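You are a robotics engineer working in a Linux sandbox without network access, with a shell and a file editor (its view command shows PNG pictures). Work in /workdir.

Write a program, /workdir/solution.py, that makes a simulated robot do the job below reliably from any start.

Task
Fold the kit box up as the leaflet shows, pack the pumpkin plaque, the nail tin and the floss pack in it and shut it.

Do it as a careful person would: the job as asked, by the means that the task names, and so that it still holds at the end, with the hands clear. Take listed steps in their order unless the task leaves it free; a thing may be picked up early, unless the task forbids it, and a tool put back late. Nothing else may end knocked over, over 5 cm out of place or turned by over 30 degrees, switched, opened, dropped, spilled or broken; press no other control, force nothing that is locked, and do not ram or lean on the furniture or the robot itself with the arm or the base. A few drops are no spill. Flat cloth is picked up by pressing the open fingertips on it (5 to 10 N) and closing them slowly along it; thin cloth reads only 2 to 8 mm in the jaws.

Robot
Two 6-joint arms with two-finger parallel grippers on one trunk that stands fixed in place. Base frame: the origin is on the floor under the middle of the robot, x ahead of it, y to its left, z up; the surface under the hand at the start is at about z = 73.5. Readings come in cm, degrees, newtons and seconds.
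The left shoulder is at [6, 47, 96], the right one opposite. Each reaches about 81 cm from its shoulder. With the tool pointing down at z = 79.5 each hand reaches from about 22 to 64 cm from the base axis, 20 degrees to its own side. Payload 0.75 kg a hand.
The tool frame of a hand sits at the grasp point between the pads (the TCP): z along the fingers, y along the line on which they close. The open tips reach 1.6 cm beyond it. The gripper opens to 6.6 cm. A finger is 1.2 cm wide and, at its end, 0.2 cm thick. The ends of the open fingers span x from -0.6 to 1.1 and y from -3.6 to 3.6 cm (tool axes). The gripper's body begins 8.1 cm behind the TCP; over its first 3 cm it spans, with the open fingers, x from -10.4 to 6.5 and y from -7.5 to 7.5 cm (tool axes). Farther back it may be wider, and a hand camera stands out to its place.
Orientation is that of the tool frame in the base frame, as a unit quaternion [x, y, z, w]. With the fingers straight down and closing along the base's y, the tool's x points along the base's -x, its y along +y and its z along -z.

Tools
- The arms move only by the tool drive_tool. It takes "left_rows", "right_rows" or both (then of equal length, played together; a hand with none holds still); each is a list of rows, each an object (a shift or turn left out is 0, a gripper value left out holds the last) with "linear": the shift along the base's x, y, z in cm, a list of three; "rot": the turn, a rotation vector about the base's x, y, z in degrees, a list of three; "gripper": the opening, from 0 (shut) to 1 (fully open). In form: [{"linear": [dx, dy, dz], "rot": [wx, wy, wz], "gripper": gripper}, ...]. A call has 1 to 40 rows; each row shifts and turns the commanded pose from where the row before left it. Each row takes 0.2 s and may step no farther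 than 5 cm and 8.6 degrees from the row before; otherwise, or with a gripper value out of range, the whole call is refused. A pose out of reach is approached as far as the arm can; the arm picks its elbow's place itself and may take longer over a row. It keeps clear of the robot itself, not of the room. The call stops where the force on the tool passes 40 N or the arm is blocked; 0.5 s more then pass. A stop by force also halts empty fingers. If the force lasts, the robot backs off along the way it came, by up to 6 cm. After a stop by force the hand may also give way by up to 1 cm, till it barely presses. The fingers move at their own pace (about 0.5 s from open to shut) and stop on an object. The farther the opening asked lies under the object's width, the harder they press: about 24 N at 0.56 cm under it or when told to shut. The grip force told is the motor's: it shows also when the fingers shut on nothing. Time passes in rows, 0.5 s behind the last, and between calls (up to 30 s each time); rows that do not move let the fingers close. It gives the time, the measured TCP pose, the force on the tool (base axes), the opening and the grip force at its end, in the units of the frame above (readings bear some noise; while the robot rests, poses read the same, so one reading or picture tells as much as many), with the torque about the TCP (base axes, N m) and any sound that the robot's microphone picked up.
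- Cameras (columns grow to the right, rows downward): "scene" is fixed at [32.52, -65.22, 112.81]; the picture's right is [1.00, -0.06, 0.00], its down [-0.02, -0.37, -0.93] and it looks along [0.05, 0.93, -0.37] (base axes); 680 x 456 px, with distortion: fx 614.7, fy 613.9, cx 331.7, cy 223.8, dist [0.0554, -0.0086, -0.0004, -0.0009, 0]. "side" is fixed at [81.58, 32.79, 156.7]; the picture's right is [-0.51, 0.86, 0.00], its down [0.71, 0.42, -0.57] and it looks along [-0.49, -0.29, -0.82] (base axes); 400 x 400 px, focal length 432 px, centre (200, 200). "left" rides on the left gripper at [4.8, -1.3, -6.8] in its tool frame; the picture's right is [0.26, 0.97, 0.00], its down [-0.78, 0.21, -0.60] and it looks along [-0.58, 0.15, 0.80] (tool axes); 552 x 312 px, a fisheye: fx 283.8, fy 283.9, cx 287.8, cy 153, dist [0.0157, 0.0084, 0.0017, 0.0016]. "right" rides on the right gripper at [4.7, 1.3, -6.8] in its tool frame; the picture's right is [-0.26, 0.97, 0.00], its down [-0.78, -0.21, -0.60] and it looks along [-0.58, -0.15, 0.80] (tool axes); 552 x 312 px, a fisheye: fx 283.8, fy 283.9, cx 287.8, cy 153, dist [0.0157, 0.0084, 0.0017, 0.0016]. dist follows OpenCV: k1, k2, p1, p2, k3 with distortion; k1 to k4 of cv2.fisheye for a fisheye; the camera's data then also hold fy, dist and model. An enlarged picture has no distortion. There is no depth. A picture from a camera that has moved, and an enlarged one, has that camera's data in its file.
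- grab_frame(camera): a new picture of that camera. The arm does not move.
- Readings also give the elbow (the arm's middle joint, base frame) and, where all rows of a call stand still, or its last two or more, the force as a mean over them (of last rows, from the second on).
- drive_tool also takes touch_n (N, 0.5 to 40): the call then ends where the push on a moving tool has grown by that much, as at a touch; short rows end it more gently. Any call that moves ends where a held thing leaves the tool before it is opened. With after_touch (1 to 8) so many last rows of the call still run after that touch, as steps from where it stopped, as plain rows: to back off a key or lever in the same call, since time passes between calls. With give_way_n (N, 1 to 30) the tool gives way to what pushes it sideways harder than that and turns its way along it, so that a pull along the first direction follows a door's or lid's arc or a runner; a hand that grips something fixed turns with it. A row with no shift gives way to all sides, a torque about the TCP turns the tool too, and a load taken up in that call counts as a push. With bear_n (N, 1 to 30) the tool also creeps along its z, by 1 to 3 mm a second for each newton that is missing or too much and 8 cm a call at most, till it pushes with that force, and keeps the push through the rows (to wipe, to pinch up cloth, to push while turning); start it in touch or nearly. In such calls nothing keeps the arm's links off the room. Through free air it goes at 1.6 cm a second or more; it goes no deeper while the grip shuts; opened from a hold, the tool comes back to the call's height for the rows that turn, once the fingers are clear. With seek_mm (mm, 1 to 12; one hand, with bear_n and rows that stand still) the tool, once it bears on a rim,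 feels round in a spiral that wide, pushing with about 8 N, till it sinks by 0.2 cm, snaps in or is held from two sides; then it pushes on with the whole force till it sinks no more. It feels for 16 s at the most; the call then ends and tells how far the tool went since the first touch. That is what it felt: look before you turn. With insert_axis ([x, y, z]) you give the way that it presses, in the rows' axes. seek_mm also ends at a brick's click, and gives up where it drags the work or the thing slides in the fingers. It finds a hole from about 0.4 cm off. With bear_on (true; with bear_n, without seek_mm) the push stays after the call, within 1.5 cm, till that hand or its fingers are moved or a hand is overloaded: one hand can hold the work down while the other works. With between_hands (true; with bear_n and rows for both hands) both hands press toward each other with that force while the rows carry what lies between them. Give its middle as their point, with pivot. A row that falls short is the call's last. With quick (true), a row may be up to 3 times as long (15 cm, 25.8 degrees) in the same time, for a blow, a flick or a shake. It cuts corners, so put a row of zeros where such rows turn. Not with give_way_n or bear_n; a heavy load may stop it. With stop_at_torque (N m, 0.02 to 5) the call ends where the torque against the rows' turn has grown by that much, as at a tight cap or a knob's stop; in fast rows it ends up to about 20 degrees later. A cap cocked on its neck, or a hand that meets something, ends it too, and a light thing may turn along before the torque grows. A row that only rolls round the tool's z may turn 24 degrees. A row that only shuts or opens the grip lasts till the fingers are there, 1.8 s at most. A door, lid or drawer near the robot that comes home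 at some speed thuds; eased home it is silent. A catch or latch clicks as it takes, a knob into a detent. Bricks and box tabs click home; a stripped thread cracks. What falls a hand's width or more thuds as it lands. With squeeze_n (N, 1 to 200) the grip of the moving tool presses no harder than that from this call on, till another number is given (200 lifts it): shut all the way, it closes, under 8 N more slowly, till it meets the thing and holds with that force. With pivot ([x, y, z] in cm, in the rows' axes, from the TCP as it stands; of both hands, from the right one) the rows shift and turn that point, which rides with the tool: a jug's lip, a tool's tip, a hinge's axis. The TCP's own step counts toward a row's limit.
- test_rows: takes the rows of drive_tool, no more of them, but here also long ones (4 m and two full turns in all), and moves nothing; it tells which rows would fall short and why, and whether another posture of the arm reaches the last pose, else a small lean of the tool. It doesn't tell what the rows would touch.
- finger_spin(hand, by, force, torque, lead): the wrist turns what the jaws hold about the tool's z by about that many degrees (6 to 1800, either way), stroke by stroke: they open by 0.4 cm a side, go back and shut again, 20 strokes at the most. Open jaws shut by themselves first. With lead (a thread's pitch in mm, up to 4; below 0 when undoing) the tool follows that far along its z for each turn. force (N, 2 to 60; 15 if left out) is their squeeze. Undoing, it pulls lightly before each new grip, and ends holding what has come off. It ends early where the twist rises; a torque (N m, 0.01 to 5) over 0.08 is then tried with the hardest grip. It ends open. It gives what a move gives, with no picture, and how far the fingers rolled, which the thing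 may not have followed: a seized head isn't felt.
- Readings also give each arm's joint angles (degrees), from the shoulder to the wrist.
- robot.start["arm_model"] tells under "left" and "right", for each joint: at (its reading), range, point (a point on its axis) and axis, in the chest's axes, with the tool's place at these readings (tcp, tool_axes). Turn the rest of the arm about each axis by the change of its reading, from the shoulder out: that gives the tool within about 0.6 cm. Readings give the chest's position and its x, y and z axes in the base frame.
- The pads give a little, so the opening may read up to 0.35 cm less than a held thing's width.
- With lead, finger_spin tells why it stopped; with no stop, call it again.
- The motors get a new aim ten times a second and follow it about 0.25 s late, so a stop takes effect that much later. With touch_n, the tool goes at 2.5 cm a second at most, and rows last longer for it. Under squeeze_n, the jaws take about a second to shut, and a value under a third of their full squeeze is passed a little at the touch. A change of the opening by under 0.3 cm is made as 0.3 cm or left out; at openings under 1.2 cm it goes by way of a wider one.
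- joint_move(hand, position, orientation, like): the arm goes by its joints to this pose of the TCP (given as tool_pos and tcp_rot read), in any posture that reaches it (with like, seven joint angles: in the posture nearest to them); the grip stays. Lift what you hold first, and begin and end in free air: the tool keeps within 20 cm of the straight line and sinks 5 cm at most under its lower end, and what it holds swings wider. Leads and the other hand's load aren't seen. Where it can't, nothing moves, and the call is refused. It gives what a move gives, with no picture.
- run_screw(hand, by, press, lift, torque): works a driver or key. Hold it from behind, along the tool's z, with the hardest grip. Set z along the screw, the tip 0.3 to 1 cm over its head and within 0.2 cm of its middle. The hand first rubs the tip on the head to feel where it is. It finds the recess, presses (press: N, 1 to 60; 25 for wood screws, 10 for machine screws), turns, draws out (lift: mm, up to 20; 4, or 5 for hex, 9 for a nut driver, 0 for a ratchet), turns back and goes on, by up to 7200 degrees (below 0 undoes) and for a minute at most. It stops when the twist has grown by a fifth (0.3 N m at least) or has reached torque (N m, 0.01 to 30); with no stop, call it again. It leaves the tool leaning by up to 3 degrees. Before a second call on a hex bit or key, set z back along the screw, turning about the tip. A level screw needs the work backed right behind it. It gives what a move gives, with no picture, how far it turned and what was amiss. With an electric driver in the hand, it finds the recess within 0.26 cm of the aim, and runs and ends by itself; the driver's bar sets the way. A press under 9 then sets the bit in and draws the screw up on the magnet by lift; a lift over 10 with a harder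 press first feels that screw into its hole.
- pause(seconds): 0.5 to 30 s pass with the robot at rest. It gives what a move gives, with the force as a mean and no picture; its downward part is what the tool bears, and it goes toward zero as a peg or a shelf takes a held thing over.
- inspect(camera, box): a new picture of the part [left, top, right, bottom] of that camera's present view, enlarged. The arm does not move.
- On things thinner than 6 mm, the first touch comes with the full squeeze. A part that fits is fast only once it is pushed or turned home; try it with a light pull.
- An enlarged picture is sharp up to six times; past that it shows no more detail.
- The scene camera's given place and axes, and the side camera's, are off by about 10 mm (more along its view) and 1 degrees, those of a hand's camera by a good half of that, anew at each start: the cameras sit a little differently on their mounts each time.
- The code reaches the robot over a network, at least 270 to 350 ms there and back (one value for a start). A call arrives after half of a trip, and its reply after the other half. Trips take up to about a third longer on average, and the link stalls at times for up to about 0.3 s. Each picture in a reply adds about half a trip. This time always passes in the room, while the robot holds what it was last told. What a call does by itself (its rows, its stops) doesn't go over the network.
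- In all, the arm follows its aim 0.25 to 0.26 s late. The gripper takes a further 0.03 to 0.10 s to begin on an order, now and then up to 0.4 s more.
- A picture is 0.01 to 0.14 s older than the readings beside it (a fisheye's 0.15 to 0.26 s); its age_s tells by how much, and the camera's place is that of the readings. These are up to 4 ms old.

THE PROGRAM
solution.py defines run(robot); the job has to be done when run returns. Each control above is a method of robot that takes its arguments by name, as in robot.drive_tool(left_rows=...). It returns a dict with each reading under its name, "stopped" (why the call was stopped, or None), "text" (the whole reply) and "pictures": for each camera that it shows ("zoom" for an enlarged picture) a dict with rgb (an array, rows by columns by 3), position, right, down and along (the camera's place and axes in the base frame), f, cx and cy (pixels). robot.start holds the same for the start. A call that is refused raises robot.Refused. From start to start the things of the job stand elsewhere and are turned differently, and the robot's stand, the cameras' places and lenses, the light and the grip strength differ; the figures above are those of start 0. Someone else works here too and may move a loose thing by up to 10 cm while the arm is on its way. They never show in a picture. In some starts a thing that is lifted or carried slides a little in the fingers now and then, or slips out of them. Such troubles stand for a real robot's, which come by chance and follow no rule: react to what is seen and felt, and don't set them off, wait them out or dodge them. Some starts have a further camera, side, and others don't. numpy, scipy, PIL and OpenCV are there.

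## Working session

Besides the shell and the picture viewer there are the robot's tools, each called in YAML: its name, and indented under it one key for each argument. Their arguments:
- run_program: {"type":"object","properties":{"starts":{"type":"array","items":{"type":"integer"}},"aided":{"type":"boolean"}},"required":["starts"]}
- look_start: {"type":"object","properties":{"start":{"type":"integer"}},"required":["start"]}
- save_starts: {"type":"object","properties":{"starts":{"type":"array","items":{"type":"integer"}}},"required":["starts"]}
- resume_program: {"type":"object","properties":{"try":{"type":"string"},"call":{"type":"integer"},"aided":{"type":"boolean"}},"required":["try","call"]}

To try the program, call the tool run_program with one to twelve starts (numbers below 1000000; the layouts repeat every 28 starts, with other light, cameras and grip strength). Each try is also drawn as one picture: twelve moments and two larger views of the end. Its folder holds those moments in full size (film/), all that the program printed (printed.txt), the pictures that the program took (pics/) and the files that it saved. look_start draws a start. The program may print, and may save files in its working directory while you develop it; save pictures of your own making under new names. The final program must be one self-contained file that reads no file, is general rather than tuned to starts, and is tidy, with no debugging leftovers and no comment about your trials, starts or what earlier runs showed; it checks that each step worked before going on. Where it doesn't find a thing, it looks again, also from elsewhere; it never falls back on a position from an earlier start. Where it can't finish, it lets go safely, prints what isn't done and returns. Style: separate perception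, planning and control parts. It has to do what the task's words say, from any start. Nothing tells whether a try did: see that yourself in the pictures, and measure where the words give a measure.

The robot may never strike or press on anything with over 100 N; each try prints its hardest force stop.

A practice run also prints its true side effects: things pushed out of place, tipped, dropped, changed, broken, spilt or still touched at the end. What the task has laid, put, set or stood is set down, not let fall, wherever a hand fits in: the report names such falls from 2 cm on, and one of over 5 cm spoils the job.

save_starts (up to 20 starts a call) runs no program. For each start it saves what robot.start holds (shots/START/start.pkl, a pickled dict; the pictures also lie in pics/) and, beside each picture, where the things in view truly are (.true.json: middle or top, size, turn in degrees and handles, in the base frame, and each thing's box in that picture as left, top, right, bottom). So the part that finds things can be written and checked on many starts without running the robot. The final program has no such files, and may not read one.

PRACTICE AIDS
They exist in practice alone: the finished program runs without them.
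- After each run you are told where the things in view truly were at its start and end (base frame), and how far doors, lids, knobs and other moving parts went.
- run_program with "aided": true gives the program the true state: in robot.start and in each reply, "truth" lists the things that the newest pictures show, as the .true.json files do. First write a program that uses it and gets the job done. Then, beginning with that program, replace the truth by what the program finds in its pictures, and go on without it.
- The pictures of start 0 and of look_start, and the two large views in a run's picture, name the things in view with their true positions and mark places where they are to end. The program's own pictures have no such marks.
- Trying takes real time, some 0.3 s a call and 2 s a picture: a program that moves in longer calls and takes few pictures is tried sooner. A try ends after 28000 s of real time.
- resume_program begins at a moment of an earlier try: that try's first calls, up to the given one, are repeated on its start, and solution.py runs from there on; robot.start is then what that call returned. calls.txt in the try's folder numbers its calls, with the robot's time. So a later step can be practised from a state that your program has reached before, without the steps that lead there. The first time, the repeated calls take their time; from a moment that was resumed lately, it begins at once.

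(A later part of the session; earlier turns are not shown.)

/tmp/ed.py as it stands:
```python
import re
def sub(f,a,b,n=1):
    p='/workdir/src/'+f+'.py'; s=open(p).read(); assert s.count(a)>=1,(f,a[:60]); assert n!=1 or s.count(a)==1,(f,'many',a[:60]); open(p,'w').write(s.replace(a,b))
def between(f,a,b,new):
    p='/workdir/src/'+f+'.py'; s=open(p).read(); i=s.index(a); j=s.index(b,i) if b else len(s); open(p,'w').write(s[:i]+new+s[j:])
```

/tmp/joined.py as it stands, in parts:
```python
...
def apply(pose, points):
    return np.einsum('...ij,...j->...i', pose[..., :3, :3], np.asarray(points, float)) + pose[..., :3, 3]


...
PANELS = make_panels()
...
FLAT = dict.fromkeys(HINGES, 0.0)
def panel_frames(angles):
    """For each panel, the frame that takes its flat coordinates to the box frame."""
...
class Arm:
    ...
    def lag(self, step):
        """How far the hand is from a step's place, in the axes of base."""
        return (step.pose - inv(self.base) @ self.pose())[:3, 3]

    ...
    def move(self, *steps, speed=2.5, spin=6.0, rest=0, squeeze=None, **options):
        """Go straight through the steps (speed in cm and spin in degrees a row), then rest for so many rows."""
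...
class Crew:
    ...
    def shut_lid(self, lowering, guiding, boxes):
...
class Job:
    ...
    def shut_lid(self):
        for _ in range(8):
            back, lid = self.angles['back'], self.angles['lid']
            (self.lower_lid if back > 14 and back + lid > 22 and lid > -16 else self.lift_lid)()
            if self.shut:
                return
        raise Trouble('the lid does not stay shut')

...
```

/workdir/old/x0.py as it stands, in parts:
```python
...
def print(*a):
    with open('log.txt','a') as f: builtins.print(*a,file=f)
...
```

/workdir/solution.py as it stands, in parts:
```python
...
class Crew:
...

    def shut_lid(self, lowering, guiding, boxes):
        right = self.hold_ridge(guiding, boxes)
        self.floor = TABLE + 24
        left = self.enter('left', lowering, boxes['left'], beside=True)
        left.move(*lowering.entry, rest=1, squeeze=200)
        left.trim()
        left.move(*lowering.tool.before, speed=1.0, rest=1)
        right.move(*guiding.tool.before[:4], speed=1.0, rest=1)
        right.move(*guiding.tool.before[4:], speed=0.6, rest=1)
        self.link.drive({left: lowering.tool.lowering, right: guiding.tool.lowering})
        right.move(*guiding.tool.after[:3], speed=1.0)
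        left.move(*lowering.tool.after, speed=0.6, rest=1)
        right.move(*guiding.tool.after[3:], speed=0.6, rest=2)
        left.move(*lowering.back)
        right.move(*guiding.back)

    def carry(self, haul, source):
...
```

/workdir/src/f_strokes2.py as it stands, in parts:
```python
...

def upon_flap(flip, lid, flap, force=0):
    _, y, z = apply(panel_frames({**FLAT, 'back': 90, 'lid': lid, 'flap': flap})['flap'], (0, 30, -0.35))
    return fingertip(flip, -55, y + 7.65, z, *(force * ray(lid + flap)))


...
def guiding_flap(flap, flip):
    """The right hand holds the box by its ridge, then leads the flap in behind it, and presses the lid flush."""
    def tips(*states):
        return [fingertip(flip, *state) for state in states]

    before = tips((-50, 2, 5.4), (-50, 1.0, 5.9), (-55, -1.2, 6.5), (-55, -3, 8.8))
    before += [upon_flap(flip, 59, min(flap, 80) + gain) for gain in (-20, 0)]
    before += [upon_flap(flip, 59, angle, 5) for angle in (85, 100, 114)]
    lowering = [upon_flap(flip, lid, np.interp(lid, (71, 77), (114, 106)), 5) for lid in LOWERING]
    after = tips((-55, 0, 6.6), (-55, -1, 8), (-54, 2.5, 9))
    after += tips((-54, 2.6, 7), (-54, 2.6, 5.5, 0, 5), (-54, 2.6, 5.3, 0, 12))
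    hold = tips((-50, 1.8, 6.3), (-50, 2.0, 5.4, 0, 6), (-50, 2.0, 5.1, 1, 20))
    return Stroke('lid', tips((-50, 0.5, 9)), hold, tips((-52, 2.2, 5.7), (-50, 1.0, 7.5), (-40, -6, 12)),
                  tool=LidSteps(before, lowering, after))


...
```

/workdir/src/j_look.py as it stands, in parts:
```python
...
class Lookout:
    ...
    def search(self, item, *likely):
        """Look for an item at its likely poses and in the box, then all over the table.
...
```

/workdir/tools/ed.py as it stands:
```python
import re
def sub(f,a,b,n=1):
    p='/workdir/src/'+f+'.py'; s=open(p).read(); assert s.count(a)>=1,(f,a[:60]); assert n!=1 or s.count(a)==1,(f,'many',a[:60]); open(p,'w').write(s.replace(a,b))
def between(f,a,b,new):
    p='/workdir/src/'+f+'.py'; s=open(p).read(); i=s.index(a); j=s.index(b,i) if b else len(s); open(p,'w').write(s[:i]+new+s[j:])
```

```bash
cd /workdir && cat > tools/lidstat.py <<'EOF'
import glob,re,sys
for f in sorted(glob.glob(f'runs/{sys.argv[1]}_*/log.txt')):
    L=[l for l in open(f).read().split('\n') if ' LAG ' not in l and ' route ' not in l and ' STOP ' not in l]
    for i,l in enumerate(L):
        if 'TRACE back' in l and len(L)>i+12 and ' r [' in L[i+4] and ' r [' in L[i+5]:
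            e=[re.search(r'e (\[.*?\]) (.*?)( OFF|$)',x) for x in L[i-2:i]]
            g=lambda k:' '.join(L[i+k].split('|')[1].split()[:3]) if '|' in L[i+k] else L[i+k][:20]
            p=lambda k:' '.join(L[i+k].split('|')[0].replace(']','').split()[3:5]+L[i+k].split('|')[0].split()[-2:])
            print(f[6:-8].replace('start',''),e[0] and e[0][1].split()[1],e[1] and e[1][1].split()[1],'|',p(3),':',g(4),'|',p(5),':',g(5),'|',p(6),',',p(7),':',g(7),'|',g(8),'|',g(9),'|',g(10))
EOF
python3 tools/lidstat.py '09[0-9]'; cat /tmp/o0 /tmp/o1
```

```text
91_18 -0.1 -0.1 | 13.5 6.2 5 3 : 51 -29 93 | 3.7 10.2 -2 1 : 51 -29 93 | 13.6 3.9 2 3 , 2.9 6.2 1 1 : 44 -29 110 | 44 -29 110 | 42 -29 110 | 42 -29 110
92_0 0.2 0.0 | 13.3 6.3 2 3 : 90 58 58 | 2.0 9.4 -4 -3 : 91 52 108 | 13.3 4.5 1 8 , 2.3 6.1 -2 -1 : 87 81 121 | 87 84 93 | 87 89 90 | 88 93 87
92_13 0.1 0.1 | 13.3 6.4 2 2 : 90 55 63 | 2.8 10.2 -5 2 : 90 56 122 | 13.4 4.5 2 7 , 2.0 6.2 -1 1 : 86 80 116 | 87 82 93 | 87 86 92 | 88 94 86
92_15 0.0 0.0 | 13.3 6.3 3 6 : 90 57 59 | 2.1 9.4 -5 -3 : 90 52 113 | 13.1 4.5 -0 8 , 2.1 6.1 -1 -0 : 86 81 125 | 87 84 92 | 87 90 90 | 88 94 86
92_20 0.1 0.0 | 13.2 6.5 2 3 : 91 56 64 | 3.0 10.1 -7 1 : 90 57 126 | 13.3 4.6 2 9 , 2.4 6.2 -2 -0 : 86 80 126 | 87 82 93 | 87 88 91 | 89 93 87
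92_25 0.3 0.1 | 13.4 6.4 0 3 : 90 55 64 | 1.9 9.4 -7 -3 : 91 52 109 | 13.3 4.6 1 8 , 2.4 6.1 -1 0 : 86 80 127 | 87 82 93 | 87 86 92 | 88 94 86
92_26 0.0 0.0 | 13.2 6.3 1 4 : 91 59 64 | 3.1 9.9 -7 1 : 87 64 121 | 13.4 4.5 2 6 , 2.5 6.0 -3 1 : 87 82 124 | 87 84 93 | 87 89 90 | 88 92 88
92_27 -0.0 -0.1 | 13.4 6.3 2 3 : 91 56 64 | 3.3 10.1 -8 1 : 90 58 133 | 13.3 4.6 2 7 , 2.7 6.0 -1 0 : 86 80 133 | 87 82 93 | 87 87 91 | 89 93 87
92_3 0.2 0.0 | 13.4 6.3 1 2 : 91 57 63 | 3.0 9.9 -7 1 : 90 59 122 | 13.5 4.4 3 6 , 2.2 6.1 -2 1 : 87 82 118 | 87 84 93 | 87 88 91 | 88 94 86
92_6 -0.3 0.1 | 14.0 6.5 14 14 : 17 124 57 | 4.5 10.4 -4 2 : 17 124 57 | 12.8 6.0 9 28 , 3.7 6.4 -0 1 : 13 127 72 | 12 127 72 | 12 128 72 | 11 128 72
92_8 -0.1 -0.3 | 13.4 6.3 4 8 : 91 59 53 | 1.9 9.4 -8 -2 : 91 52 107 | 13.3 4.6 0 9 , 2.3 6.1 -2 -1 : 86 81 126 | 87 85 92 | 88 90 89 | 88 94 86
93_29 0.0 -0.2 | 13.4 6.3 2 4 : 91 58 58 | 2.0 9.6 -6 -3 : 91 51 108 | 13.3 4.6 2 8 , 2.4 6.2 -1 -0 : 86 80 128 | 87 84 93 | 87 89 90 | 88 93 87
93_30 -0.0 -0.6 | 13.3 6.5 7 10 : 91 58 59 | 2.9 10.0 -6 2 : 90 60 128 | 13.4 4.5 2 8 , 2.2 6.0 -2 -0 : 87 82 124 | 87 84 93 | 87 88 91 | 88 94 86
93_32 0.1 0.0 | 13.4 6.2 2 4 : 91 57 61 | 2.7 10.0 -6 2 : 90 59 120 | 13.5 4.2 2 8 , 1.8 5.8 -2 0 : 87 84 106 | 87 86 92 | 88 91 88 | 88 92 87
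93_33 0.0 -0.1 | 13.3 6.3 2 3 : 90 58 53 | 1.6 9.3 -8 -3 : 91 52 102 | 13.3 4.6 0 8 , 2.0 6.0 -3 0 : 86 81 119 | 87 83 93 | 87 88 91 | 88 94 86
93_34 0.1 0.0 | 13.3 6.4 2 4 : 91 56 64 | 2.9 10.1 -6 2 : 91 57 124 | 13.3 4.6 2 8 , 2.2 6.1 -1 1 : 87 81 124 | 87 83 93 | 87 87 91 | 89 93 87
93_35 -0.0 -0.3 | 13.2 6.5 1 3 : 90 57 65 | 3.0 10.0 -6 1 : 90 58 125 | 13.6 4.6 3 8 , 2.4 6.1 -2 1 : 86 80 125 | 87 82 93 | 87 86 92 | 88 93 87
93_37 0.2 -0.0 | 13.2 6.3 3 5 : 91 58 62 | 3.1 9.9 -7 1 : 89 61 126 | 13.3 4.5 0 8 , 2.4 6.1 -2 1 : 87 81 127 | 87 84 93 | 87 89 90 | 88 94 86
93_38 0.2 0.0 | 13.3 6.4 2 4 : 91 58 63 | 3.2 10.0 -6 2 : 90 59 135 | 13.3 4.6 2 10 , 2.5 6.1 -1 0 : 86 80 132 | 87 84 93 | 87 89 90 | 88 93 87
93_41 0.2 0.1 | 13.3 6.3 3 3 : 91 56 60 | 2.3 9.6 -6 -3 : 91 50 116 | 13.2 4.6 1 6 , 2.3 6.0 -2 1 : 86 79 125 | 87 82 93 | 87 86 92 | 88 93 86
93_43 0.1 -0.0 | 13.2 6.2 6 6 : 91 58 55 | 2.0 9.4 -6 -4 : 91 51 116 | 13.0 4.6 0 7 , 2.1 6.0 -2 1 : 86 80 127 | 87 82 93 | 87 87 91 | 88 94 86
93_46 0.1 -0.1 | 13.4 6.5 3 4 : 91 55 64 | 3.3 10.0 -6 1 : 90 56 127 | 13.4 4.6 1 8 , 2.6 6.2 -1 0 : 86 80 126 | 87 83 93 | 87 88 90 | 88 93 87
93_52 0.1 -0.2 | 13.3 6.3 1 3 : 91 58 61 | 3.0 10.0 -8 1 : 87 63 121 | 13.4 4.5 2 9 , 2.3 6.2 -2 0 : 87 81 125 | 87 84 93 | 87 90 90 | 88 93 87
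95_59 -0.5 -0.1 | 13.3 6.4 0 4 : 91 57 64 | 2.8 10.1 -5 3 : 90 58 112 | 13.5 4.3 2 5 , 1.9 6.3 -3 1 : 87 83 97 | 87 84 93 | 87 88 91 | 87 88 91
95_59 0.2 0.1 | 16.3 8.9 15 32 : 63 60 64 | 2.6 10.2 -4 2 : 63 60 64 | 13.6 4.3 2 4 , 1.8 6.5 1 1 : 61 61 ? | 61 61 64 | 61 61 64 | 61 61 ?
95_64 0.0 -0.2 | 13.2 6.4 1 4 : 90 56 64 | 2.0 9.2 -7 -1 : 91 52 112 | 13.1 4.6 -0 8 , 2.2 5.9 -2 0 : 86 80 129 | 87 84 93 | 87 88 91 | 88 94 86
95_67 -0.1 -0.0 | 13.2 6.2 2 3 : 90 58 59 | 3.2 10.0 -6 2 : 90 60 131 | 13.3 4.4 1 7 , 2.6 6.0 -2 -0 : 87 81 131 | 87 84 93 | 87 89 90 | 88 93 87
95_70 0.0 -0.2 | 13.2 6.4 1 4 : 91 58 72 | 3.4 10.3 -7 2 : 90 59 135 | 13.4 4.6 1 7 , 2.6 6.2 -2 0 : 86 80 130 | 87 83 93 | 87 87 91 | 89 93 87
95_73 0.1 0.0 | 13.2 6.4 0 3 : 90 57 67 | 3.4 10.4 -7 1 : 90 58 136 | 13.1 4.5 2 10 , 2.6 6.2 -2 0 : 87 82 135 | 87 84 93 | 87 89 90 | 88 93 87
98_59 0.0 -0.1 | 13.3 6.3 2 2 : 86 64 64 | 2.7 10.1 -7 2 : 84 66 113 | 13.4 4.5 2 6 , 1.9 6.1 -1 -0 : 87 82 113 | 87 83 93 | 87 87 91 | 88 94 86
99_102 -0.1 0.0 | 13.2 6.2 1 3 : 91 59 62 | 2.8 10.2 -7 2 : 85 66 106 | 13.4 4.3 1 6 , 2.0 6.1 -3 -1 : 87 83 107 | 87 86 92 | 88 91 89 | 88 94 86
99_104 0.1 0.1 | 13.2 6.2 2 4 : 90 58 65 | 2.8 9.9 -7 1 : 90 60 122 | 13.2 4.4 1 8 , 2.0 6.1 -2 -0 : 87 82 120 | 87 84 93 | 87 89 90 | 88 94 86
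99_79 0.0 -0.1 | 13.5 6.5 2 4 : 90 55 64 | 2.0 9.3 -6 -2 : 91 53 106 | 13.2 4.6 0 7 , 2.7 6.1 -1 0 : 86 80 129 | 87 83 93 | 87 87 91 | 88 94 86
99_80 -0.0 -0.0 | 13.3 6.2 1 3 : 91 58 63 | 3.1 9.9 -7 2 : 90 61 125 | 13.2 4.5 1 10 , 2.5 6.0 -1 -0 : 87 82 127 | 87 84 93 | 87 88 91 | 88 93 86
99_84 0.0 -0.1 | 13.2 6.2 2 3 : 91 58 65 | 3.1 10.0 -6 1 : 90 59 126 | 13.3 4.4 1 8 , 2.3 6.1 -2 1 : 87 81 121 | 87 85 92 | 88 90 89 | 88 94 86
99_85 0.1 -0.1 | 13.3 6.3 1 5 : 91 58 65 | 3.3 10.1 -6 2 : 90 59 138 | 13.2 4.5 1 8 , 2.5 6.0 -2 0 : 87 82 134 | 87 84 92 | 87 89 90 | 89 94 86
99_87 -0.0 0.0 | 13.1 6.5 1 4 : 91 57 66 | 3.2 9.9 -7 1 : 90 58 126 | 13.3 4.5 1 8 , 2.3 6.1 -3 0 : 86 81 120 | 87 83 93 | 87 87 91 | 88 94 85
99_90 0.3 0.0 | 13.4 6.6 2 4 : 90 54 56 | 2.0 9.5 -7 -2 : 91 50 108 | 13.0 5.3 1 13 , 1.8 5.8 -2 -2 : 85 72 114 | 87 80 64 | 87 84 61 | 88 92 -16
99_90 0.1 0.1 | 13.4 6.1 2 2 : 85 66 9 | 3.6 10.0 -5 -0 : 84 66 -20 | 13.2 4.5 2 8 , 2.6 6.0 -2 1 : 86 80 -43 | 87 83 -50 | 87 83 -50 | 87 88 -55
99_90 0.2 -0.0 | 13.5 6.2 3 2 : 85 65 -6 | 3.6 9.9 -3 1 : 85 65 -21 | 13.3 4.7 1 9 , 2.5 5.8 -1 -0 : 86 78 -32 | 87 82 -49 | 87 82 -50 | 87 88 -57
99_90 0.2 -0.0 | 13.5 6.3 3 2 : 86 63 -7 | 3.8 10.1 -4 1 : 85 64 -20 | 13.1 4.7 5 11 , 2.6 6.2 -3 1 : 86 78 -39 | 86 81 -47 | 87 81 -48 | 87 86 -51
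99_90 0.2 -0.1 | 13.5 6.3 1 1 : 85 64 -7 | 3.9 10.0 -4 1 : 84 64 -17 | 13.2 4.7 2 9 , 2.8 5.8 -1 1 : 86 78 -36 | 87 81 -47 | 87 81 -48 | 87 85 -46
99_90 0.2 0.0 | 13.4 6.3 3 3 : 85 63 -7 | 4.2 10.4 -3 0 : 84 64 -22 | 13.1 4.7 4 12 , 3.0 6.2 -2 -1 : 86 80 -42 | 87 81 -48 | 87 81 -48 | 87 85 -47
99_97 0.1 0.1 | 13.2 6.3 3 2 : 91 55 64 | 2.9 10.1 -5 2 : 90 57 124 | 13.3 4.4 2 7 , 2.1 6.1 -1 1 : 86 80 120 | 87 82 93 | 87 87 91 | 89 93 87
99_98 -0.2 0.0 | 13.4 6.3 1 4 : 91 57 64 | 3.2 10.0 -7 1 : 90 58 125 | 13.3 4.4 1 8 , 2.3 6.0 -3 -1 : 87 82 118 | 87 85 92 | 87 88 90 | 88 94 86
99_99 0.2 -0.0 | 13.2 6.4 2 3 : 90 57 57 | 1.8 9.3 -8 -3 : 91 51 108 | 13.2 4.7 1 7 , 2.1 6.0 -2 0 : 86 79 123 | 87 82 93 | 87 86 92 | 88 95 85
099_start99 [33.  15.2 72.6] .99 1 1 1 1 1 .99 .99 1 .96 1 1 .99
099_start97 [31.9 22.6 53.9] .97 1 .99 1 1 1 .99 1 1 1 .99 .99 1
099_start98 [ 26.9   7.8 -10.7] .96 1 1 1 1 .99 1 1! .92 1 .99 1 .88 .99
  ERR IndexError('pop from empty list')
099_start92 [28.3  8.8 44.3] .93 .47! .99 .48! 1 .50! .99 .52! .98 .51! 1 .51!
099_start87 [31.2 12.4  8.2] .95 1 .98 .98 1 1 1 1 1 1 1 1 1
```

```bash
cd /workdir && PYTHONPATH=tools python3 - <<'EOF'
from ed import *
sub('f_strokes2','''def upon_flap(flip, lid, flap, force=0):
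    _, y, z = apply(panel_frames({**FLAT, 'back': 90, 'lid': lid, 'flap': flap})['flap'], (0, 30, -0.35))
''','''def upon_flap(flip, lid, flap, force=0, radius=2.8):
    point = PANELS['flap'].hinge + (0, radius, -0.35)
    _, y, z = apply(panel_frames({**FLAT, 'back': 90, 'lid': lid, 'flap': flap})['flap'], point)
''')
sub('f_strokes2','''    before += [upon_flap(flip, 59, min(flap, 80) + gain) for gain in (-20, 0)]
''','''    before += [upon_flap(flip, 59, min(flap, 80) + gain, 0, radius)
               for gain, radius in ((-22, 6.4), (-28, 2.8), (0, 2.8))]
''')
sub('f_strokes2','''    after += tips((-54, 2.6, 7), (-54, 2.6, 5.5, 0, 5), (-54, 2.6, 5.3, 0, 12))''','''    after += tips((-55, 2.5, 7), (-55, 2.5, 5.5, 0, 5), (-55, 2.5, 5.3, 0, 12))''')
sub('f_strokes2','''(-55, -1, 8), (-54, 2.5, 9))''','''(-55, -1, 8), (-55, 2.5, 9))''')
sub('i_crew','''    def shut_lid(self, lowering, guiding, boxes):
''','''    def shut_lid(self, lowering, guiding, boxes):
        """The lid is pressed home only if it came down far enough for its flap to get behind the ridge."""
''')
sub('i_crew','''        right.move(*guiding.tool.after[:3], speed=1.0)
        left.move(*lowering.tool.after, speed=0.6, rest=1)
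        right.move(*guiding.tool.after[3:], speed=0.6, rest=2)
        left.move(*lowering.back)
        right.move(*guiding.back)
''','''        came_down = left.lag(lowering.tool.lowering[-1])[2] > -0.55
        right.move(*guiding.tool.after[:2], guiding.tool.after[2] if came_down else guiding.back[-1], speed=1.0)
        if not came_down:
            return left.move(*lowering.back)
        left.move(*lowering.tool.after, speed=0.6, rest=1)
        right.move(*guiding.tool.after[3:], speed=0.6, rest=2)
        left.move(*lowering.back)
        right.move(*guiding.back)
''')
EOF
echo "print(PANELS['flap'].hinge, upon_lid(1,79,6).pose[:3,3])" | tools/py; grep -n "after += tips" old/src_094/f_strokes2.py; grep -n -B3 -A2 "WITHDRAW" runs/099_start80/log.txt runs/099_start97/log.txt runs/099_start98/log.txt runs/099_start104/log.txt runs/099_start90/log.txt| grep -v " STOP " | cut -c10-230 | sed 's/log.txt//' | head -110
```

```text
[ 0.  27.2  0. ] [-0.    5.49  4.44]
176:    after += tips((-50, 1.7, 7), (-50, 1.7, 5.5, 0, 5), (-50, 1.7, 5.3, 0, 12))
start80/-50-198 scoop3 m1.8 ls=21/21 ^49 e [-0.0 -0.1 -0.2] 0.99/377/65
start80/-51-209 hoist3 m2.2 ls=30/31 ^67 e [-0.1 -0.2 -0.5] 0.94/357/68
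start80/:53:214 WITHDRAW Trouble('a move fell short: stopped in row 4 (left hand): the force on the tool passed its limit at 40 N (the readings are from after the stop); the c
start80/-54-219 press20 m2.5 ls=33/33 ^33 e [-0.0 -0.0 0.1] 0.95/329/67 OFF rbe0/-6
start80/-55-229 press20 m2.6 ls=60/61 ^116 e [-0.1 -0.1 0.1] 0.88/296/72 OFF rbe0/-6

start80/-177-768 lead4 m1.1 e [-0.0 -0.1 0.3] 0.75/316/99
start80/-178-768 place [34.1 9.6 14.6] -> [34.1 9.6 14.6] 0.5 -> 0.5 0.0 items 3
start80/:180:775 WITHDRAW Trouble('a move fell short: stopped in row 5 (left hand): the force on the tool passed its limit at 40 N (the readings are from after the stop); the c
start80/-181-780 press23 m0.5 rw=63/63 ^114 e [0.0 -0.1 -0.2] 0.83/210/32
start80/-182-780 place [33.7 8.8 18.1] -> [32.2 8.8 10.1] -0.1 -> 0.2 -0.3 items 3
start80/:184:786 WITHDRAW Trouble('a move fell short: stopped in row 11 (left hand): the force on the tool passed its limit at 43 N (the readings are from after the stop); the 
start80/-185-791 press23 m-0.1 rw=64/66 ^99 e [0.1 -0.1 -0.1] 0.80/203/26
start80/-186-791 place [33.4 7.8 23.2] -> [33.4 9.8 15.2] -1.9 -> 0.2 -0.0 items 3
start80/-187-798 lead4 m2.1 e [0.0 -0.1 -0.1] 0.76/321/99
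start80/-188-798 place [33.6 9.9 15.2] -> [33.6 9.9 15.2] 0.2 -> 0.2 -0.1 items 3
start80/:190:804 WITHDRAW Trouble('a move fell short: stopped in row 11 (left hand): the force on the tool passed its limit at 41 N (the readings are from after the stop); the 
start80/-191-809 press22 m0.2 rw=65/66 ^101 e [0.0 -0.1 0.3] 0.82/205/33
start80/-192-809 place [33.1 9.0 21.6] -> [33.1 9.0 13.6] -1.7 -> 0.2 0.0 items 3
start80/-193-816 lead4 m1.7 e [0.1 -0.0 0.1] 0.77/330/99
start80/-194-816 place [33.2 9.3 14.4] -> [33.2 9.3 14.4] 0.2 -> 0.2 0.0 items 3
start80/:196:822 WITHDRAW Trouble('a move fell short: stopped in row 10 (left hand): the force on the tool passed its limit at 40 N (the readings are from after the stop); the 
start80/-197-827 press22 m0.2 rw=66/66 ^100 e [0.0 -0.1 -0.4] 0.78/194/29
start80/-198-827 place [32.8 8.4 20.9] -> [34.3 8.4 12.9] -1.8 -> 0.4 0.2 items 3

start80/-201-844 press22 m0.4 rw=69/69 ^125 e [0.1 -0.1 -0.2] 0.78/230/35
start80/-202-844 place [32.6 7.7 15.1] -> [34.1 9.7 15.1] -0.1 -> 0.3 0.0 items 3
start80/:204:850 WITHDRAW Trouble('a move fell short: stopped in row 9 (left hand): the force on the tool passed its limit at 40 N (the readings are from after the stop); the c
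start80/-205-855 press22 m-0.1 rw=68/69 ^106 e [-0.0 -0.0 -0.3] 0.84/216/31
start80/-206-855 place [32.6 7.5 16.0] -> [34.1 9.5 16.0] -0.3 -> 0.6 0.2 items 3
start80/-207-862 lead4 m1.4 e [-0.0 -0.1 0.1] 0.76/311/99
start80/-208-862 place [34.3 9.5 15.4] -> [32.8 9.5 15.4] 0.6 -> 0.1 0.0 items 3
start80/:210:868 WITHDRAW Trouble('a move fell short: stopped in row 9 (left hand): the force on the tool passed its limit at 41 N (the readings are from after the stop); the c
start80/-211-873 press22 m0.6 rw=68/69 ^106 e [0.0 -0.1 -0.1] 0.81/216/31
start80/-212-873 place [34.5 9.2 16.3] -> [33.0 9.2 16.3] 0.5 -> -0.1 0.0 items 3
start80/:214:881 WITHDRAW Trouble('a move fell short: stopped in row 7 (left hand): the force on the tool passed its limit at 46 N (the readings are from after the stop); the c
start80/-215-886 MOVED left 0.28 [43.0 20.2 84.3 1.8 95.5 12.6]
start80/-216-886 press21 m0.5 rw=88/90 ^168 e [0.0 -0.1 -0.1] 0.77/206/18

start97/-2-25 MOVED left 0.29 [44.2 -8.8 135.3 -18.1 35.7 -114.7]
start97/-3-46 SETUP [31.9 22.6 54.0] [-0.1 0.2 1.0] [0.1 0.0 0.0] [0.1 0.1 -1.0] 288s
start97/:5:65 WITHDRAW Trouble('a move fell short: stopped in row 2 (left hand): the force on the tool passed its limit at 40 N (the readings are from after the stop); the c
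start97/-6-70 MOVED left 0.25 [50.7 27.5 83.4 -3.1 86.3 79.0]
start97/-7-70 scoop3 m3.1 rs=14/14 ^38 e [-0.0 -0.1 0.1] 1.00/242/76

start97/-92-445    l [0.0 -0.2 7.9] F 1 -8 -2 | w5.7 | [0.3 -0.2 1.0]
start97/-93-446    l [0.1 -0.2 4.2] F -0 -1 1 | w5.7 | [0.2 -0.4 1.0]
start97/-94-446 LAG left [0.5 -0.2 1.4] [0.4 -0.9 1.4]
start97/:95:446 WITHDRAW Trouble('something holds the hand up')
start97/-96-447    l [-0.1 -0.2 4.6] F 1 -6 -2 | w6.6 | [0.3 -0.4 0.0]
start97/-97-448    l [-0.2 0.7 8.4] F 2 -6 -1 | w6.6 | [0.3 -0.4 0.0]

start98/-18-120 place [33.0 9.9 -11.0] -> [39.0 13.9 13.0] -2.0 -> 3.8 2.1 items 3
start98/-19-127 lead7 m3.4 e [0.2 0.1 0.3] 0.95/245/99 OFF rbe0/-9 rfe0/-9
start98/:21:146 WITHDRAW Trouble('a move fell short: stopped in row 3 (left hand): the force on the tool passed its limit at 40 N (the readings are from after the stop); the c
start98/-22-151 scoop3 m3.8 ls=16/16 ^40 e [-0.1 -0.1 -0.4] 0.91/321/66 OFF rbe0/-9 rfe0/-9
start98/-23-162 hoist3 m3.7 ls=30/30 ^61 e [-0.0 0.0 -0.7] 0.88/314/68 OFF rbe0/-9

start98/-120-564 place [41.2 13.9 -1.1] -> [41.2 -0.1 22.9] -0.9 -> 4.0 4.0 items 3
start98/-121-571 lead10 m2.0 e [0.1 0.1 -0.8] 0.81/254/99
start98/:123:586 WITHDRAW Trouble('a move fell short: stopped in row 5 (left hand): the force on the tool passed its limit at 40 N (the readings are from after the stop); the c
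start98/-124-591 scoop3 m3.9 rw=20/20 ^45 e [-0.1 0.1 0.1] 0.90/241/32

start104/-125-662 press22 m2.0 rw=89/91 ^163 e [0.2 0.1 -0.3] 0.77/227/31 OFF lw97/78
start104/-126-672 press18 m1.8 rw=94/98 ^172 e [0.2 0.1 -0.2] 0.78/270/18 OFF lw97/78
start104/:128:688 WITHDRAW Trouble('a move fell short: stopped in row 7 (left hand): the force on the tool passed its limit at 45 N (the readings are from after the stop); the c
start104/-129-693 scoop3 m3.5 fl=27/22 ^47 e [0.2 -0.1 0.7] 0.75/180/16 OFF lw97/78
start104/-130-704 hoist3 m3.4 fl=39/36 ^76 e [0.2 0.3 1.1] 0.79/266/14 OFF lw97/78

start90/-22-208 MOVED left 0.26 [59.7 16.9 99.6 -22.2 64.9 10.4]
start90/-23-208 scoop3 m2.6 in=22/21 ^46 e [-0.1 -0.1 -0.2] 0.87/213/42
start90/:25:217 WITHDRAW Trouble('a move fell short: stopped in row 9 (left hand): the force on the tool passed its limit at 40 N (the readings are from after the stop); the c
start90/-26-222 hoist3 m3.1 in=32/32 ^66 e [0.2 0.0 -0.0] 0.92/325/41 OFF ls88/82
start90/-27-224 left ls=81/82 ^82 e [0.0 -0.1 -0.1] 0.90/275/65

start90/-160-742    l [0.2 -0.1 0.4] F 1 0 1 | w6.5 | [0.0 -0.0 0.0]
start90/-161-743    l [0.1 -0.0 0.4] F 1 -1 2 | w5.2 | [0.0 -0.0 -1.0]
start90/:163:744 WITHDRAW Trouble('a move fell short: stopped in row 7 (left hand): the held thing left the tool; the commanded pose is now the measured one')
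start90/-164-745    l [-1.5 0.8 7.7] F -0 -0 -2 | w6.6 | [-0.8 0.7 3.0]
start90/-165-746    l [-1.6 0.9 8.6] F 0 -1 -3 | w6.6 | [-0.8 0.7 3.0]

start90/-187-772    r [-0.3 -0.2 0.2] F -3 -2 2 | w5.6 | [0.0 0.0 -0.0]
start90/-188-773    r [-0.2 -0.0 0.2] F -2 -1 1 | w3.7 | [0.0 0.0 -1.0]
start90/:190:774 WITHDRAW Trouble('a move fell short: stopped in row 8 (right hand): the held thing left the tool; the commanded pose is now the measured one')
start90/-191-775    r [-3.9 5.5 8.3] F 1 2 -2 | w6.6 | [0.9 2.0 -3.0]
start90/-192-776    r [-3.9 5.5 9.3] F 0 0 -2 | w6.6 | [0.9 2.0 -3.0]

start90/-280-923    r [0.1 2.5 5.4] F 1 1 14 | 88 92 -16 98 ? 90 90  | [0.4 0.3 -0.0]
start90/-281-924    l [0.2 13.4 10.2] F 0 0 -2 | 88 92 -16 98 96 90 ?  | [0.4 0.3 -0.0]
start90/-282-925    r [0.0 -6.1 11.9] F 2 2 -2 | 74 56 9 98 96 89 90  | [0.3 -0.0 -0.0]
start90/:283:927 WITHDRAW Trouble('a move fell short: row 6 (row 6: joint 6 at its end (1 is at the shoulder); short by 0.5 cm and 5.0 degrees)')
start90/-284-930 route left [-0.9 -0.9 -0.6 -0.4 -0.2 0.1 0.3 0.5 0.7 1.0 1.2 1.4]
start90/-285-934 left ba=47/52 li=59/54 ^92 e [-0.0 -0.1 -0.4] 0.79/258/99 0.68/597/99 OFF fl56/9

start90/-371-1109 left ba=53/51 li=52/53 ^92 e [-0.2 0.0 -0.1] 0.59/135/13 0.80/691/99 OFF fl-1/-7
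start90/-372-1113 left ba=51/51 li=53/53 ^92 e [-0.1 0.0 -0.3] 0.77/357/99 0.70/607/99 OFF fl-1/-7
start90/-373-1113 FAIL Trouble('the lid does not stay shut') [('experiment', 2410), ('work', 2270), ('shut_lid', 2253)]
start90/:374:1113 WITHDRAW Trouble('the lid does not stay shut')
```

```bash
cd /workdir && cat src/f_strokes.py; cat tools/why.py; sed -n 160,180p runs/099_start80/log.txt | cut -c1-160; cat /tmp/o0 /tmp/o1
```

```text
# ================================================================ planning
# A way point: the hand's pose, the opening asked, and the force that the hand's point 'at' shall exert.
Step = namedtuple('Step', 'pose opening push at', defaults=(None, np.zeros(3), np.zeros(3)))


class Stroke:
    """Steps in the box frame: in through free air, at work, and back out.

    outcome is the angle that it should leave, and sweep are points that the card passes on the way.
    """

    def __init__(self, kind, entry, work, back, outcome=None, tool=None):
        self.kind, self.entry, self.work, self.back, self.outcome, self.tool = kind, entry, work, back, outcome, tool
        self.opening, self.sweep = entry[0].opening, np.zeros((0, 3))

    def swinging(self, hinge, angles, last):
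        for angle in np.linspace(angles[hinge], last, 6)[1:]:
            points = border_points({**angles, hinge: angle})
            self.sweep = np.vstack([self.sweep, points[BORDER_CUT & np.isin(BORDER_OWNER, moved_by(hinge))][::7]])
        return self

    def creeping(self, hinge, angles):
        """The whole box creeps a little the way that a panel is folded."""
        inward, points = PANELS[hinge].frame[:3, 0], border_points(angles)[BORDER_CUT]
        self.sweep = np.vstack([self.sweep, points[points @ inward > np.max(points @ inward) - 3][::6] + 0.8 * inward])
        return self

    def poses(self):
        """A few of the hand's poses that span the stroke."""
        poses, picks = np.array([step.pose for step in self.entry + self.work]), [0]
        marks = apply(poses[:, None], np.array([(0, 0, 0), (0, 8, -15), (8, 0, -15)])).reshape(len(poses), -1)
        for _ in range(7):
            picks.append(norm(marks[:, None] - marks[picks], axis=-1).min(1).argmax())
        return poses[np.unique(picks)]


# ---------------------------------------------------------------- one-handed strokes
# One finger stands on the card and holds it down; the other moves a panel well past where it is to stay.
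FLOOR, HOVER, ABOVE = 0.2, 1.2, 7.0
FLIPS = (1, -1)
OVERBEND = {**dict.fromkeys(SIDES, 165), **dict.fromkeys(WINGS, 168), 'flap': 128, 'inner': 70}


def springs_back_to(angle):
    return 0.62 * (angle - 14)


def ray(degrees):
    """Direction (inward, up) of a panel that is folded up so far."""
    return np.array([-cos(degrees), sin(degrees)])


class Crease:
    """A hand across a hinge whose parent panel lies flat; it leans inward about its inner finger's end.

    flip tells which finger is the inner one.
    """
    FACE_LEAN, MOST_LEAN = 5.0, 38.0

    def __init__(self, hinge, angle, flip):
        self.frame, self.depth, self.angle, self.flip = PANELS[hinge].frame, PANELS[hinge].depth, angle, flip
        self.inset = min(6.15 - self.depth * cos(angle) - 0.1 * (angle > 5), self.depth + 0.7)

    def step(self, lean, opening, asked=None, press=0, height=FLOOR, short=0):
        axes, at = turn(Y, lean) @ downward(-90 * self.flip), Y * self.flip * opening / 2
        return Step(self.frame @ frame(axes, (self.inset - short, 0, height) - axes @ at), asked, -press * Z, at)

    def entry(self, lean):
        short = 0.8 * (self.inset > 2.2)
        return [self.step(lean, OPEN, OPEN, 0, *place) for place in ((ABOVE, short), (HOVER, short), (HOVER, 0))]

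    def unwinding(self, lean, opening):
        """Lets the panel spring back with the card still held down, and leaves."""
        openings = np.r_[opening, opening, np.linspace(opening, OPEN, 8)[1:], OPEN]
        leans, asked = lean * np.r_[1, np.linspace(0.9, 0, 9)], [None] * 3 + list(openings[2:])
        return ([self.step(*state, 12) for state in zip(leans, openings, asked)]
                + [self.step(0, OPEN, OPEN), self.step(0, OPEN, height=ABOVE)])

    def lifting(self):
        """Takes a low panel by its edge and rolls it up."""
        kind, lean, press = ('scoop', -1.2, 25) if self.angle < 5 else ('hoist', 0, 21)
        work = [self.step(lean, OPEN, None, press), self.step(23, 6), self.step(46, 6)]
        return Stroke(kind, self.entry(lean), work, [], self.angle + 18, self)

    def closing_way(self, last):
        """Angles, leans and openings by which the outer finger takes the panel as near to the last angle as it can."""
        way, inner = [], np.array([self.inset, FLOOR])
        for angle in np.linspace(self.angle, last, int(abs(last - self.angle) / 5) + 2):
            along, outward = ray(angle), ray(angle - 90)
            tip, edge = (radius * along + HALF_CARD * outward - inner for radius in (2.8, self.depth))
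            lean = np.clip(min(angle - 72, heading(tip[1], -tip[0])), 0, self.MOST_LEAN)
            closing, finger = turn(Z, -lean)[:2, :2].T
            opening = -edge @ closing - edge @ finger * np.tan(np.radians(self.FACE_LEAN))
            if angle - lean > 90 - self.FACE_LEAN:
                opening = (inner @ outward - HALF_CARD) / (closing @ outward)
                if (inner - opening * closing) @ along < 2.0 or edge @ closing > -0.2:
                    break
            way.append((angle, lean, opening))
        return way

    def closing(self, last):
        """Shuts the fingers on a standing panel, so that it folds over inward."""
        way = self.closing_way(last)
        work = [self.step(0, OPEN, None, 18)] + [self.step(lean, wide - 0.15, wide - 0.5, 18) for _, lean, wide in way]
        back = [state[1:] for state in way[::-2] if state[0] >= min(110, way[-1][0])]
        back = [self.step(lean, wide, wide, 14) for lean, wide in back] + self.unwinding(*back[-1])
        return Stroke('press', self.entry(0), work, back, max(springs_back_to(way[-1][0] - 8), self.angle))

    def nudging(self):
        """Pushes a wall that has sagged back upright."""
        work = [self.step(2, wide, wide, 14) for wide in np.linspace(OPEN, self.inset - 0.1, 5)]
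        back = work[-2::-1] + [self.step(2, OPEN), self.step(2, OPEN, height=ABOVE)]
        return Stroke('press', self.entry(2), work, back, 86)


class Corner:
    """A hand at the foot of an ear on a standing side: one finger is the anchor, the other sweeps the ear round.

    Points are given as (inward from the side, inward along the side), from the ear's hinge; filling is the height of
    what lies in the box, on which the anchor then stands.
    """

    def __init__(self, ear, angles, flip, filling):
        signs = np.sign(PANELS[ear].hinge[:2])
        self.origin, self.axes, self.flip, self.filling = signs * (7.65, 7.35), np.diag(-signs), flip, filling
        self.angle, self.overhang = angles[ear], max(5 * cos(angles[PANELS[ear].parent]), 0)

    @staticmethod
    def along(angle):
        return np.array([sin(angle), -cos(angle)])

    def step(self, anchor, point, lean, press=0, height=FLOOR):
        anchor, point = (self.origin + self.axes @ place for place in (anchor, point))
        opening, toward = min(norm(anchor - point) / cos(lean), OPEN), heading(*(anchor - point)[::-1])
        axes, at = downward(toward - 90 * self.flip, lean, toward), Y * self.flip * opening / 2
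        return Step(frame(axes, (*anchor, self.filling + height) - axes @ at), opening, -press * Z, at)

    def stroke(self, anchor, way, press, clearance, outcome):
        start, lean = way[0]
        entry = [self.step(anchor - clearance, start - clearance, lean, 0, ABOVE),
                 self.step(anchor, start, lean, 0, HOVER)]
        back = [self.step(anchor, *state, 0.65 * press) for state in way[:1:-2] + way[1:2]]
        back += [self.step(anchor, *way[1], 0, height) for height in (FLOOR, ABOVE)]
        return Stroke('press', entry, [self.step(anchor, *state, press) for state in way], back, outcome)

    def straddle(self, radius):
        inward = self.along(self.angle + 90)
        start = radius * self.along(self.angle) - inward * (self.overhang * max(inward[0], 0) + 0.5)
        return start + OPEN * inward, [(start, 2)], 1.2 * inward

    def pinching(self):
        """Shuts the fingers while turning with the ear, which stays square between them."""
        anchor, way, clearance = self.straddle(3.0)
        for angle in np.arange(self.angle - 4, 175, 5):
            inward = self.along(angle + 90)
            if anchor @ inward < 0.45:
                break
            way.append((anchor - (anchor @ inward + 0.1) * inward, 3))
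        return self.stroke(anchor, way, 20, clearance, self.angle + 18)

    def pivoting(self):
        """Swings the ear past the anchor."""
        anchor, way, clearance = self.straddle(5.2)
        for gain in np.arange(-4, 175 - self.angle, 6):
            point = self.along(self.angle + gain) * np.interp(gain, (0, 30, 100), (5.2, 4.4, 4.0))
            if self.angle + gain > 110 and (norm(point - anchor) > OPEN or point[0] < 2.7):
                break
            way.append((point, np.interp(gain, (0, 30), (3, 9))))
        return self.stroke(anchor, way, 20, clearance, 72)

    def tucking(self):
        """Lays the ear against its side."""
        start = 4.2 * self.along(self.angle) - np.interp(self.angle, (58, 72), (0.8, 1.3)) * self.along(self.angle + 90)
        anchor = np.array([6.3, min(3.2, start[1] + np.sqrt(6.5 ** 2 - (6.3 - start[0]) ** 2))])
        way = [(self.along(angle) * np.interp(angle, (self.angle, 170), (4.2, 3.7)),
                np.interp(angle, (self.angle, 110, 160), (3, 8, 22))) for angle in np.linspace(self.angle - 4, 172, 19)]
        return self.stroke(anchor, [(start, 2)] + way, 14, 0, 94)


def has_folded_ear(side, angles):
    return any(angles[ear] > 25 for ear in EARS if PANELS[ear].parent == side)


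def folding_stroke(hinge, angles, flip, filling=0):
    """The stroke that takes a hinge on from where it stands."""
    angle = angles[hinge]
    if hinge in EARS:
        corner = Corner(hinge, angles, flip, filling)
        return corner.pinching() if angle < 33 else corner.pivoting() if angle < 55 else corner.tucking()
    if angle < 30:
        return Crease(hinge, angle, flip).lifting().swinging(hinge, angles, angle + 50).creeping(hinge, angles)
    if has_folded_ear(hinge, angles):
        return Crease(hinge, angle - 4, flip).nudging()
    return Crease(hinge, angle, flip).closing(OVERBEND[hinge]).swinging(hinge, angles, 120).creeping(hinge, angles)
def why(P,side,stroke,box):
    poses=box@stroke.poses(); q=P.arms[side].calibration.readings(poses); balls=hand_balls(stroke.opening)
    c=P.distance(apply(poses[...,None,:,:],balls[:,:3]))-balls[:,3]
    j=np.minimum(q-(-170,-100,26,-160,20,-170),(170,68,172,160,122,170)-q)/4; L=leeway(side,q,20)
    n,b=np.unravel_index(c.argmin(),c.shape); m,k=np.unravel_index(j.argmin(),j.shape)
    return f"clear {c.min():.1f}(p{n} b{b}) joint {j.min():.1f}(p{m} q{k+1}) body {L.min():.1f}"
666 place [31.7 8.2 -22.3] -> [39.2 20.2 41.7] -1.9 -> 1.1 -0.7 items 3
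673 lead13 m2.3 e [-0.1 -0.0 0.0] 0.75/317/99
692 STOP stopped in row 5 (left hand): the held thing left the tool; the commanded pose is now the measured one
696 scoop3 m1.0 rw=18/18 ^49 e [-0.1 -0.1 -0.6] 0.87/330/25
704 STOP stopped in row 7 (left hand): the held thing left the tool; the commanded pose is now the measured one
708 hoist3 m0.8 rw=31/32 ^64 e [-0.1 -0.1 0.1] 0.83/317/24
710 left lw=41/41 ^42 e [0.0 -0.0 0.0] 0.83/222/14
710 place [38.5 18.4 45.4] -> [31.0 8.4 -18.6] -5.5 -> 2.0 2.1 items 3
718 lead14 m0.8 e [-0.0 0.1 -0.5] 0.75/326/99
728 press18 m2.0 lw=62/65 ^125 e [0.0 0.1 -0.2] 0.84/277/12
741 press23 m2.4 lw=93/94 ^165 e [0.1 -0.0 -0.0] 0.79/344/0 0.78/546/24
743 left rw=31/32 ^32 e [0.1 -0.0 -0.1] 0.87/307/21
743 place [31.4 7.9 -17.8] -> [32.9 9.9 14.2] -3.1 -> 0.1 -0.2 items 3
751 lead7 m2.0 e [-0.0 0.1 -0.4] 0.75/308/99
751 place [32.8 9.9 12.9] -> [32.8 9.9 12.9] -0.1 -> -0.1 -0.3 items 3
761 press20 m-0.1 rw=58/59 ^113 e [-0.0 0.1 0.5] 0.79/282/34
761 place [32.4 9.6 14.8] -> [33.9 9.6 14.8] -0.2 -> 0.5 0.0 items 3
768 lead4 m1.1 e [-0.0 -0.1 0.3] 0.75/316/99
768 place [34.1 9.6 14.6] -> [34.1 9.6 14.6] 0.5 -> 0.5 0.0 items 3
775 STOP stopped in row 5 (left hand): the force on the tool passed its limit at 40 N (the readings are from after the 
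775 WITHDRAW Trouble('a move fell short: stopped in row 5 (left hand): the force on the tool passed its limit at 40 N (the readings are from after the stop); th
099_start99 [33.  15.2 72.6] .99 1 1 1 1 1 .99 .99 1 .96 1 1 .99
099_start97 [31.9 22.6 53.9] .97 1 .99 1 1 1 .99 1 1 1 .99 .99 1
099_start90 [34.5 17.  38.2] 1 .99 .99 .99 1 .98 .99 1 .99 .99 1 1 1
099_start98 [ 26.9   7.8 -10.7] .96 1 1 1 1 .99 1 1! .92 1 .99 1 .88 .99
  ERR IndexError('pop from empty list')
099_start92 [28.3  8.8 44.3] .93 .47! .99 .48! 1 .50! .99 .52! .98 .51! 1 .51!
099_start87 [31.2 12.4  8.2] .95 1 .98 .98 1 1 1 1 1 1 1 1 1
099_start84 [44.6 12.5 -6.4] 1 1 .99 1 1 .99 1 1 1 1 .96 1 1
```

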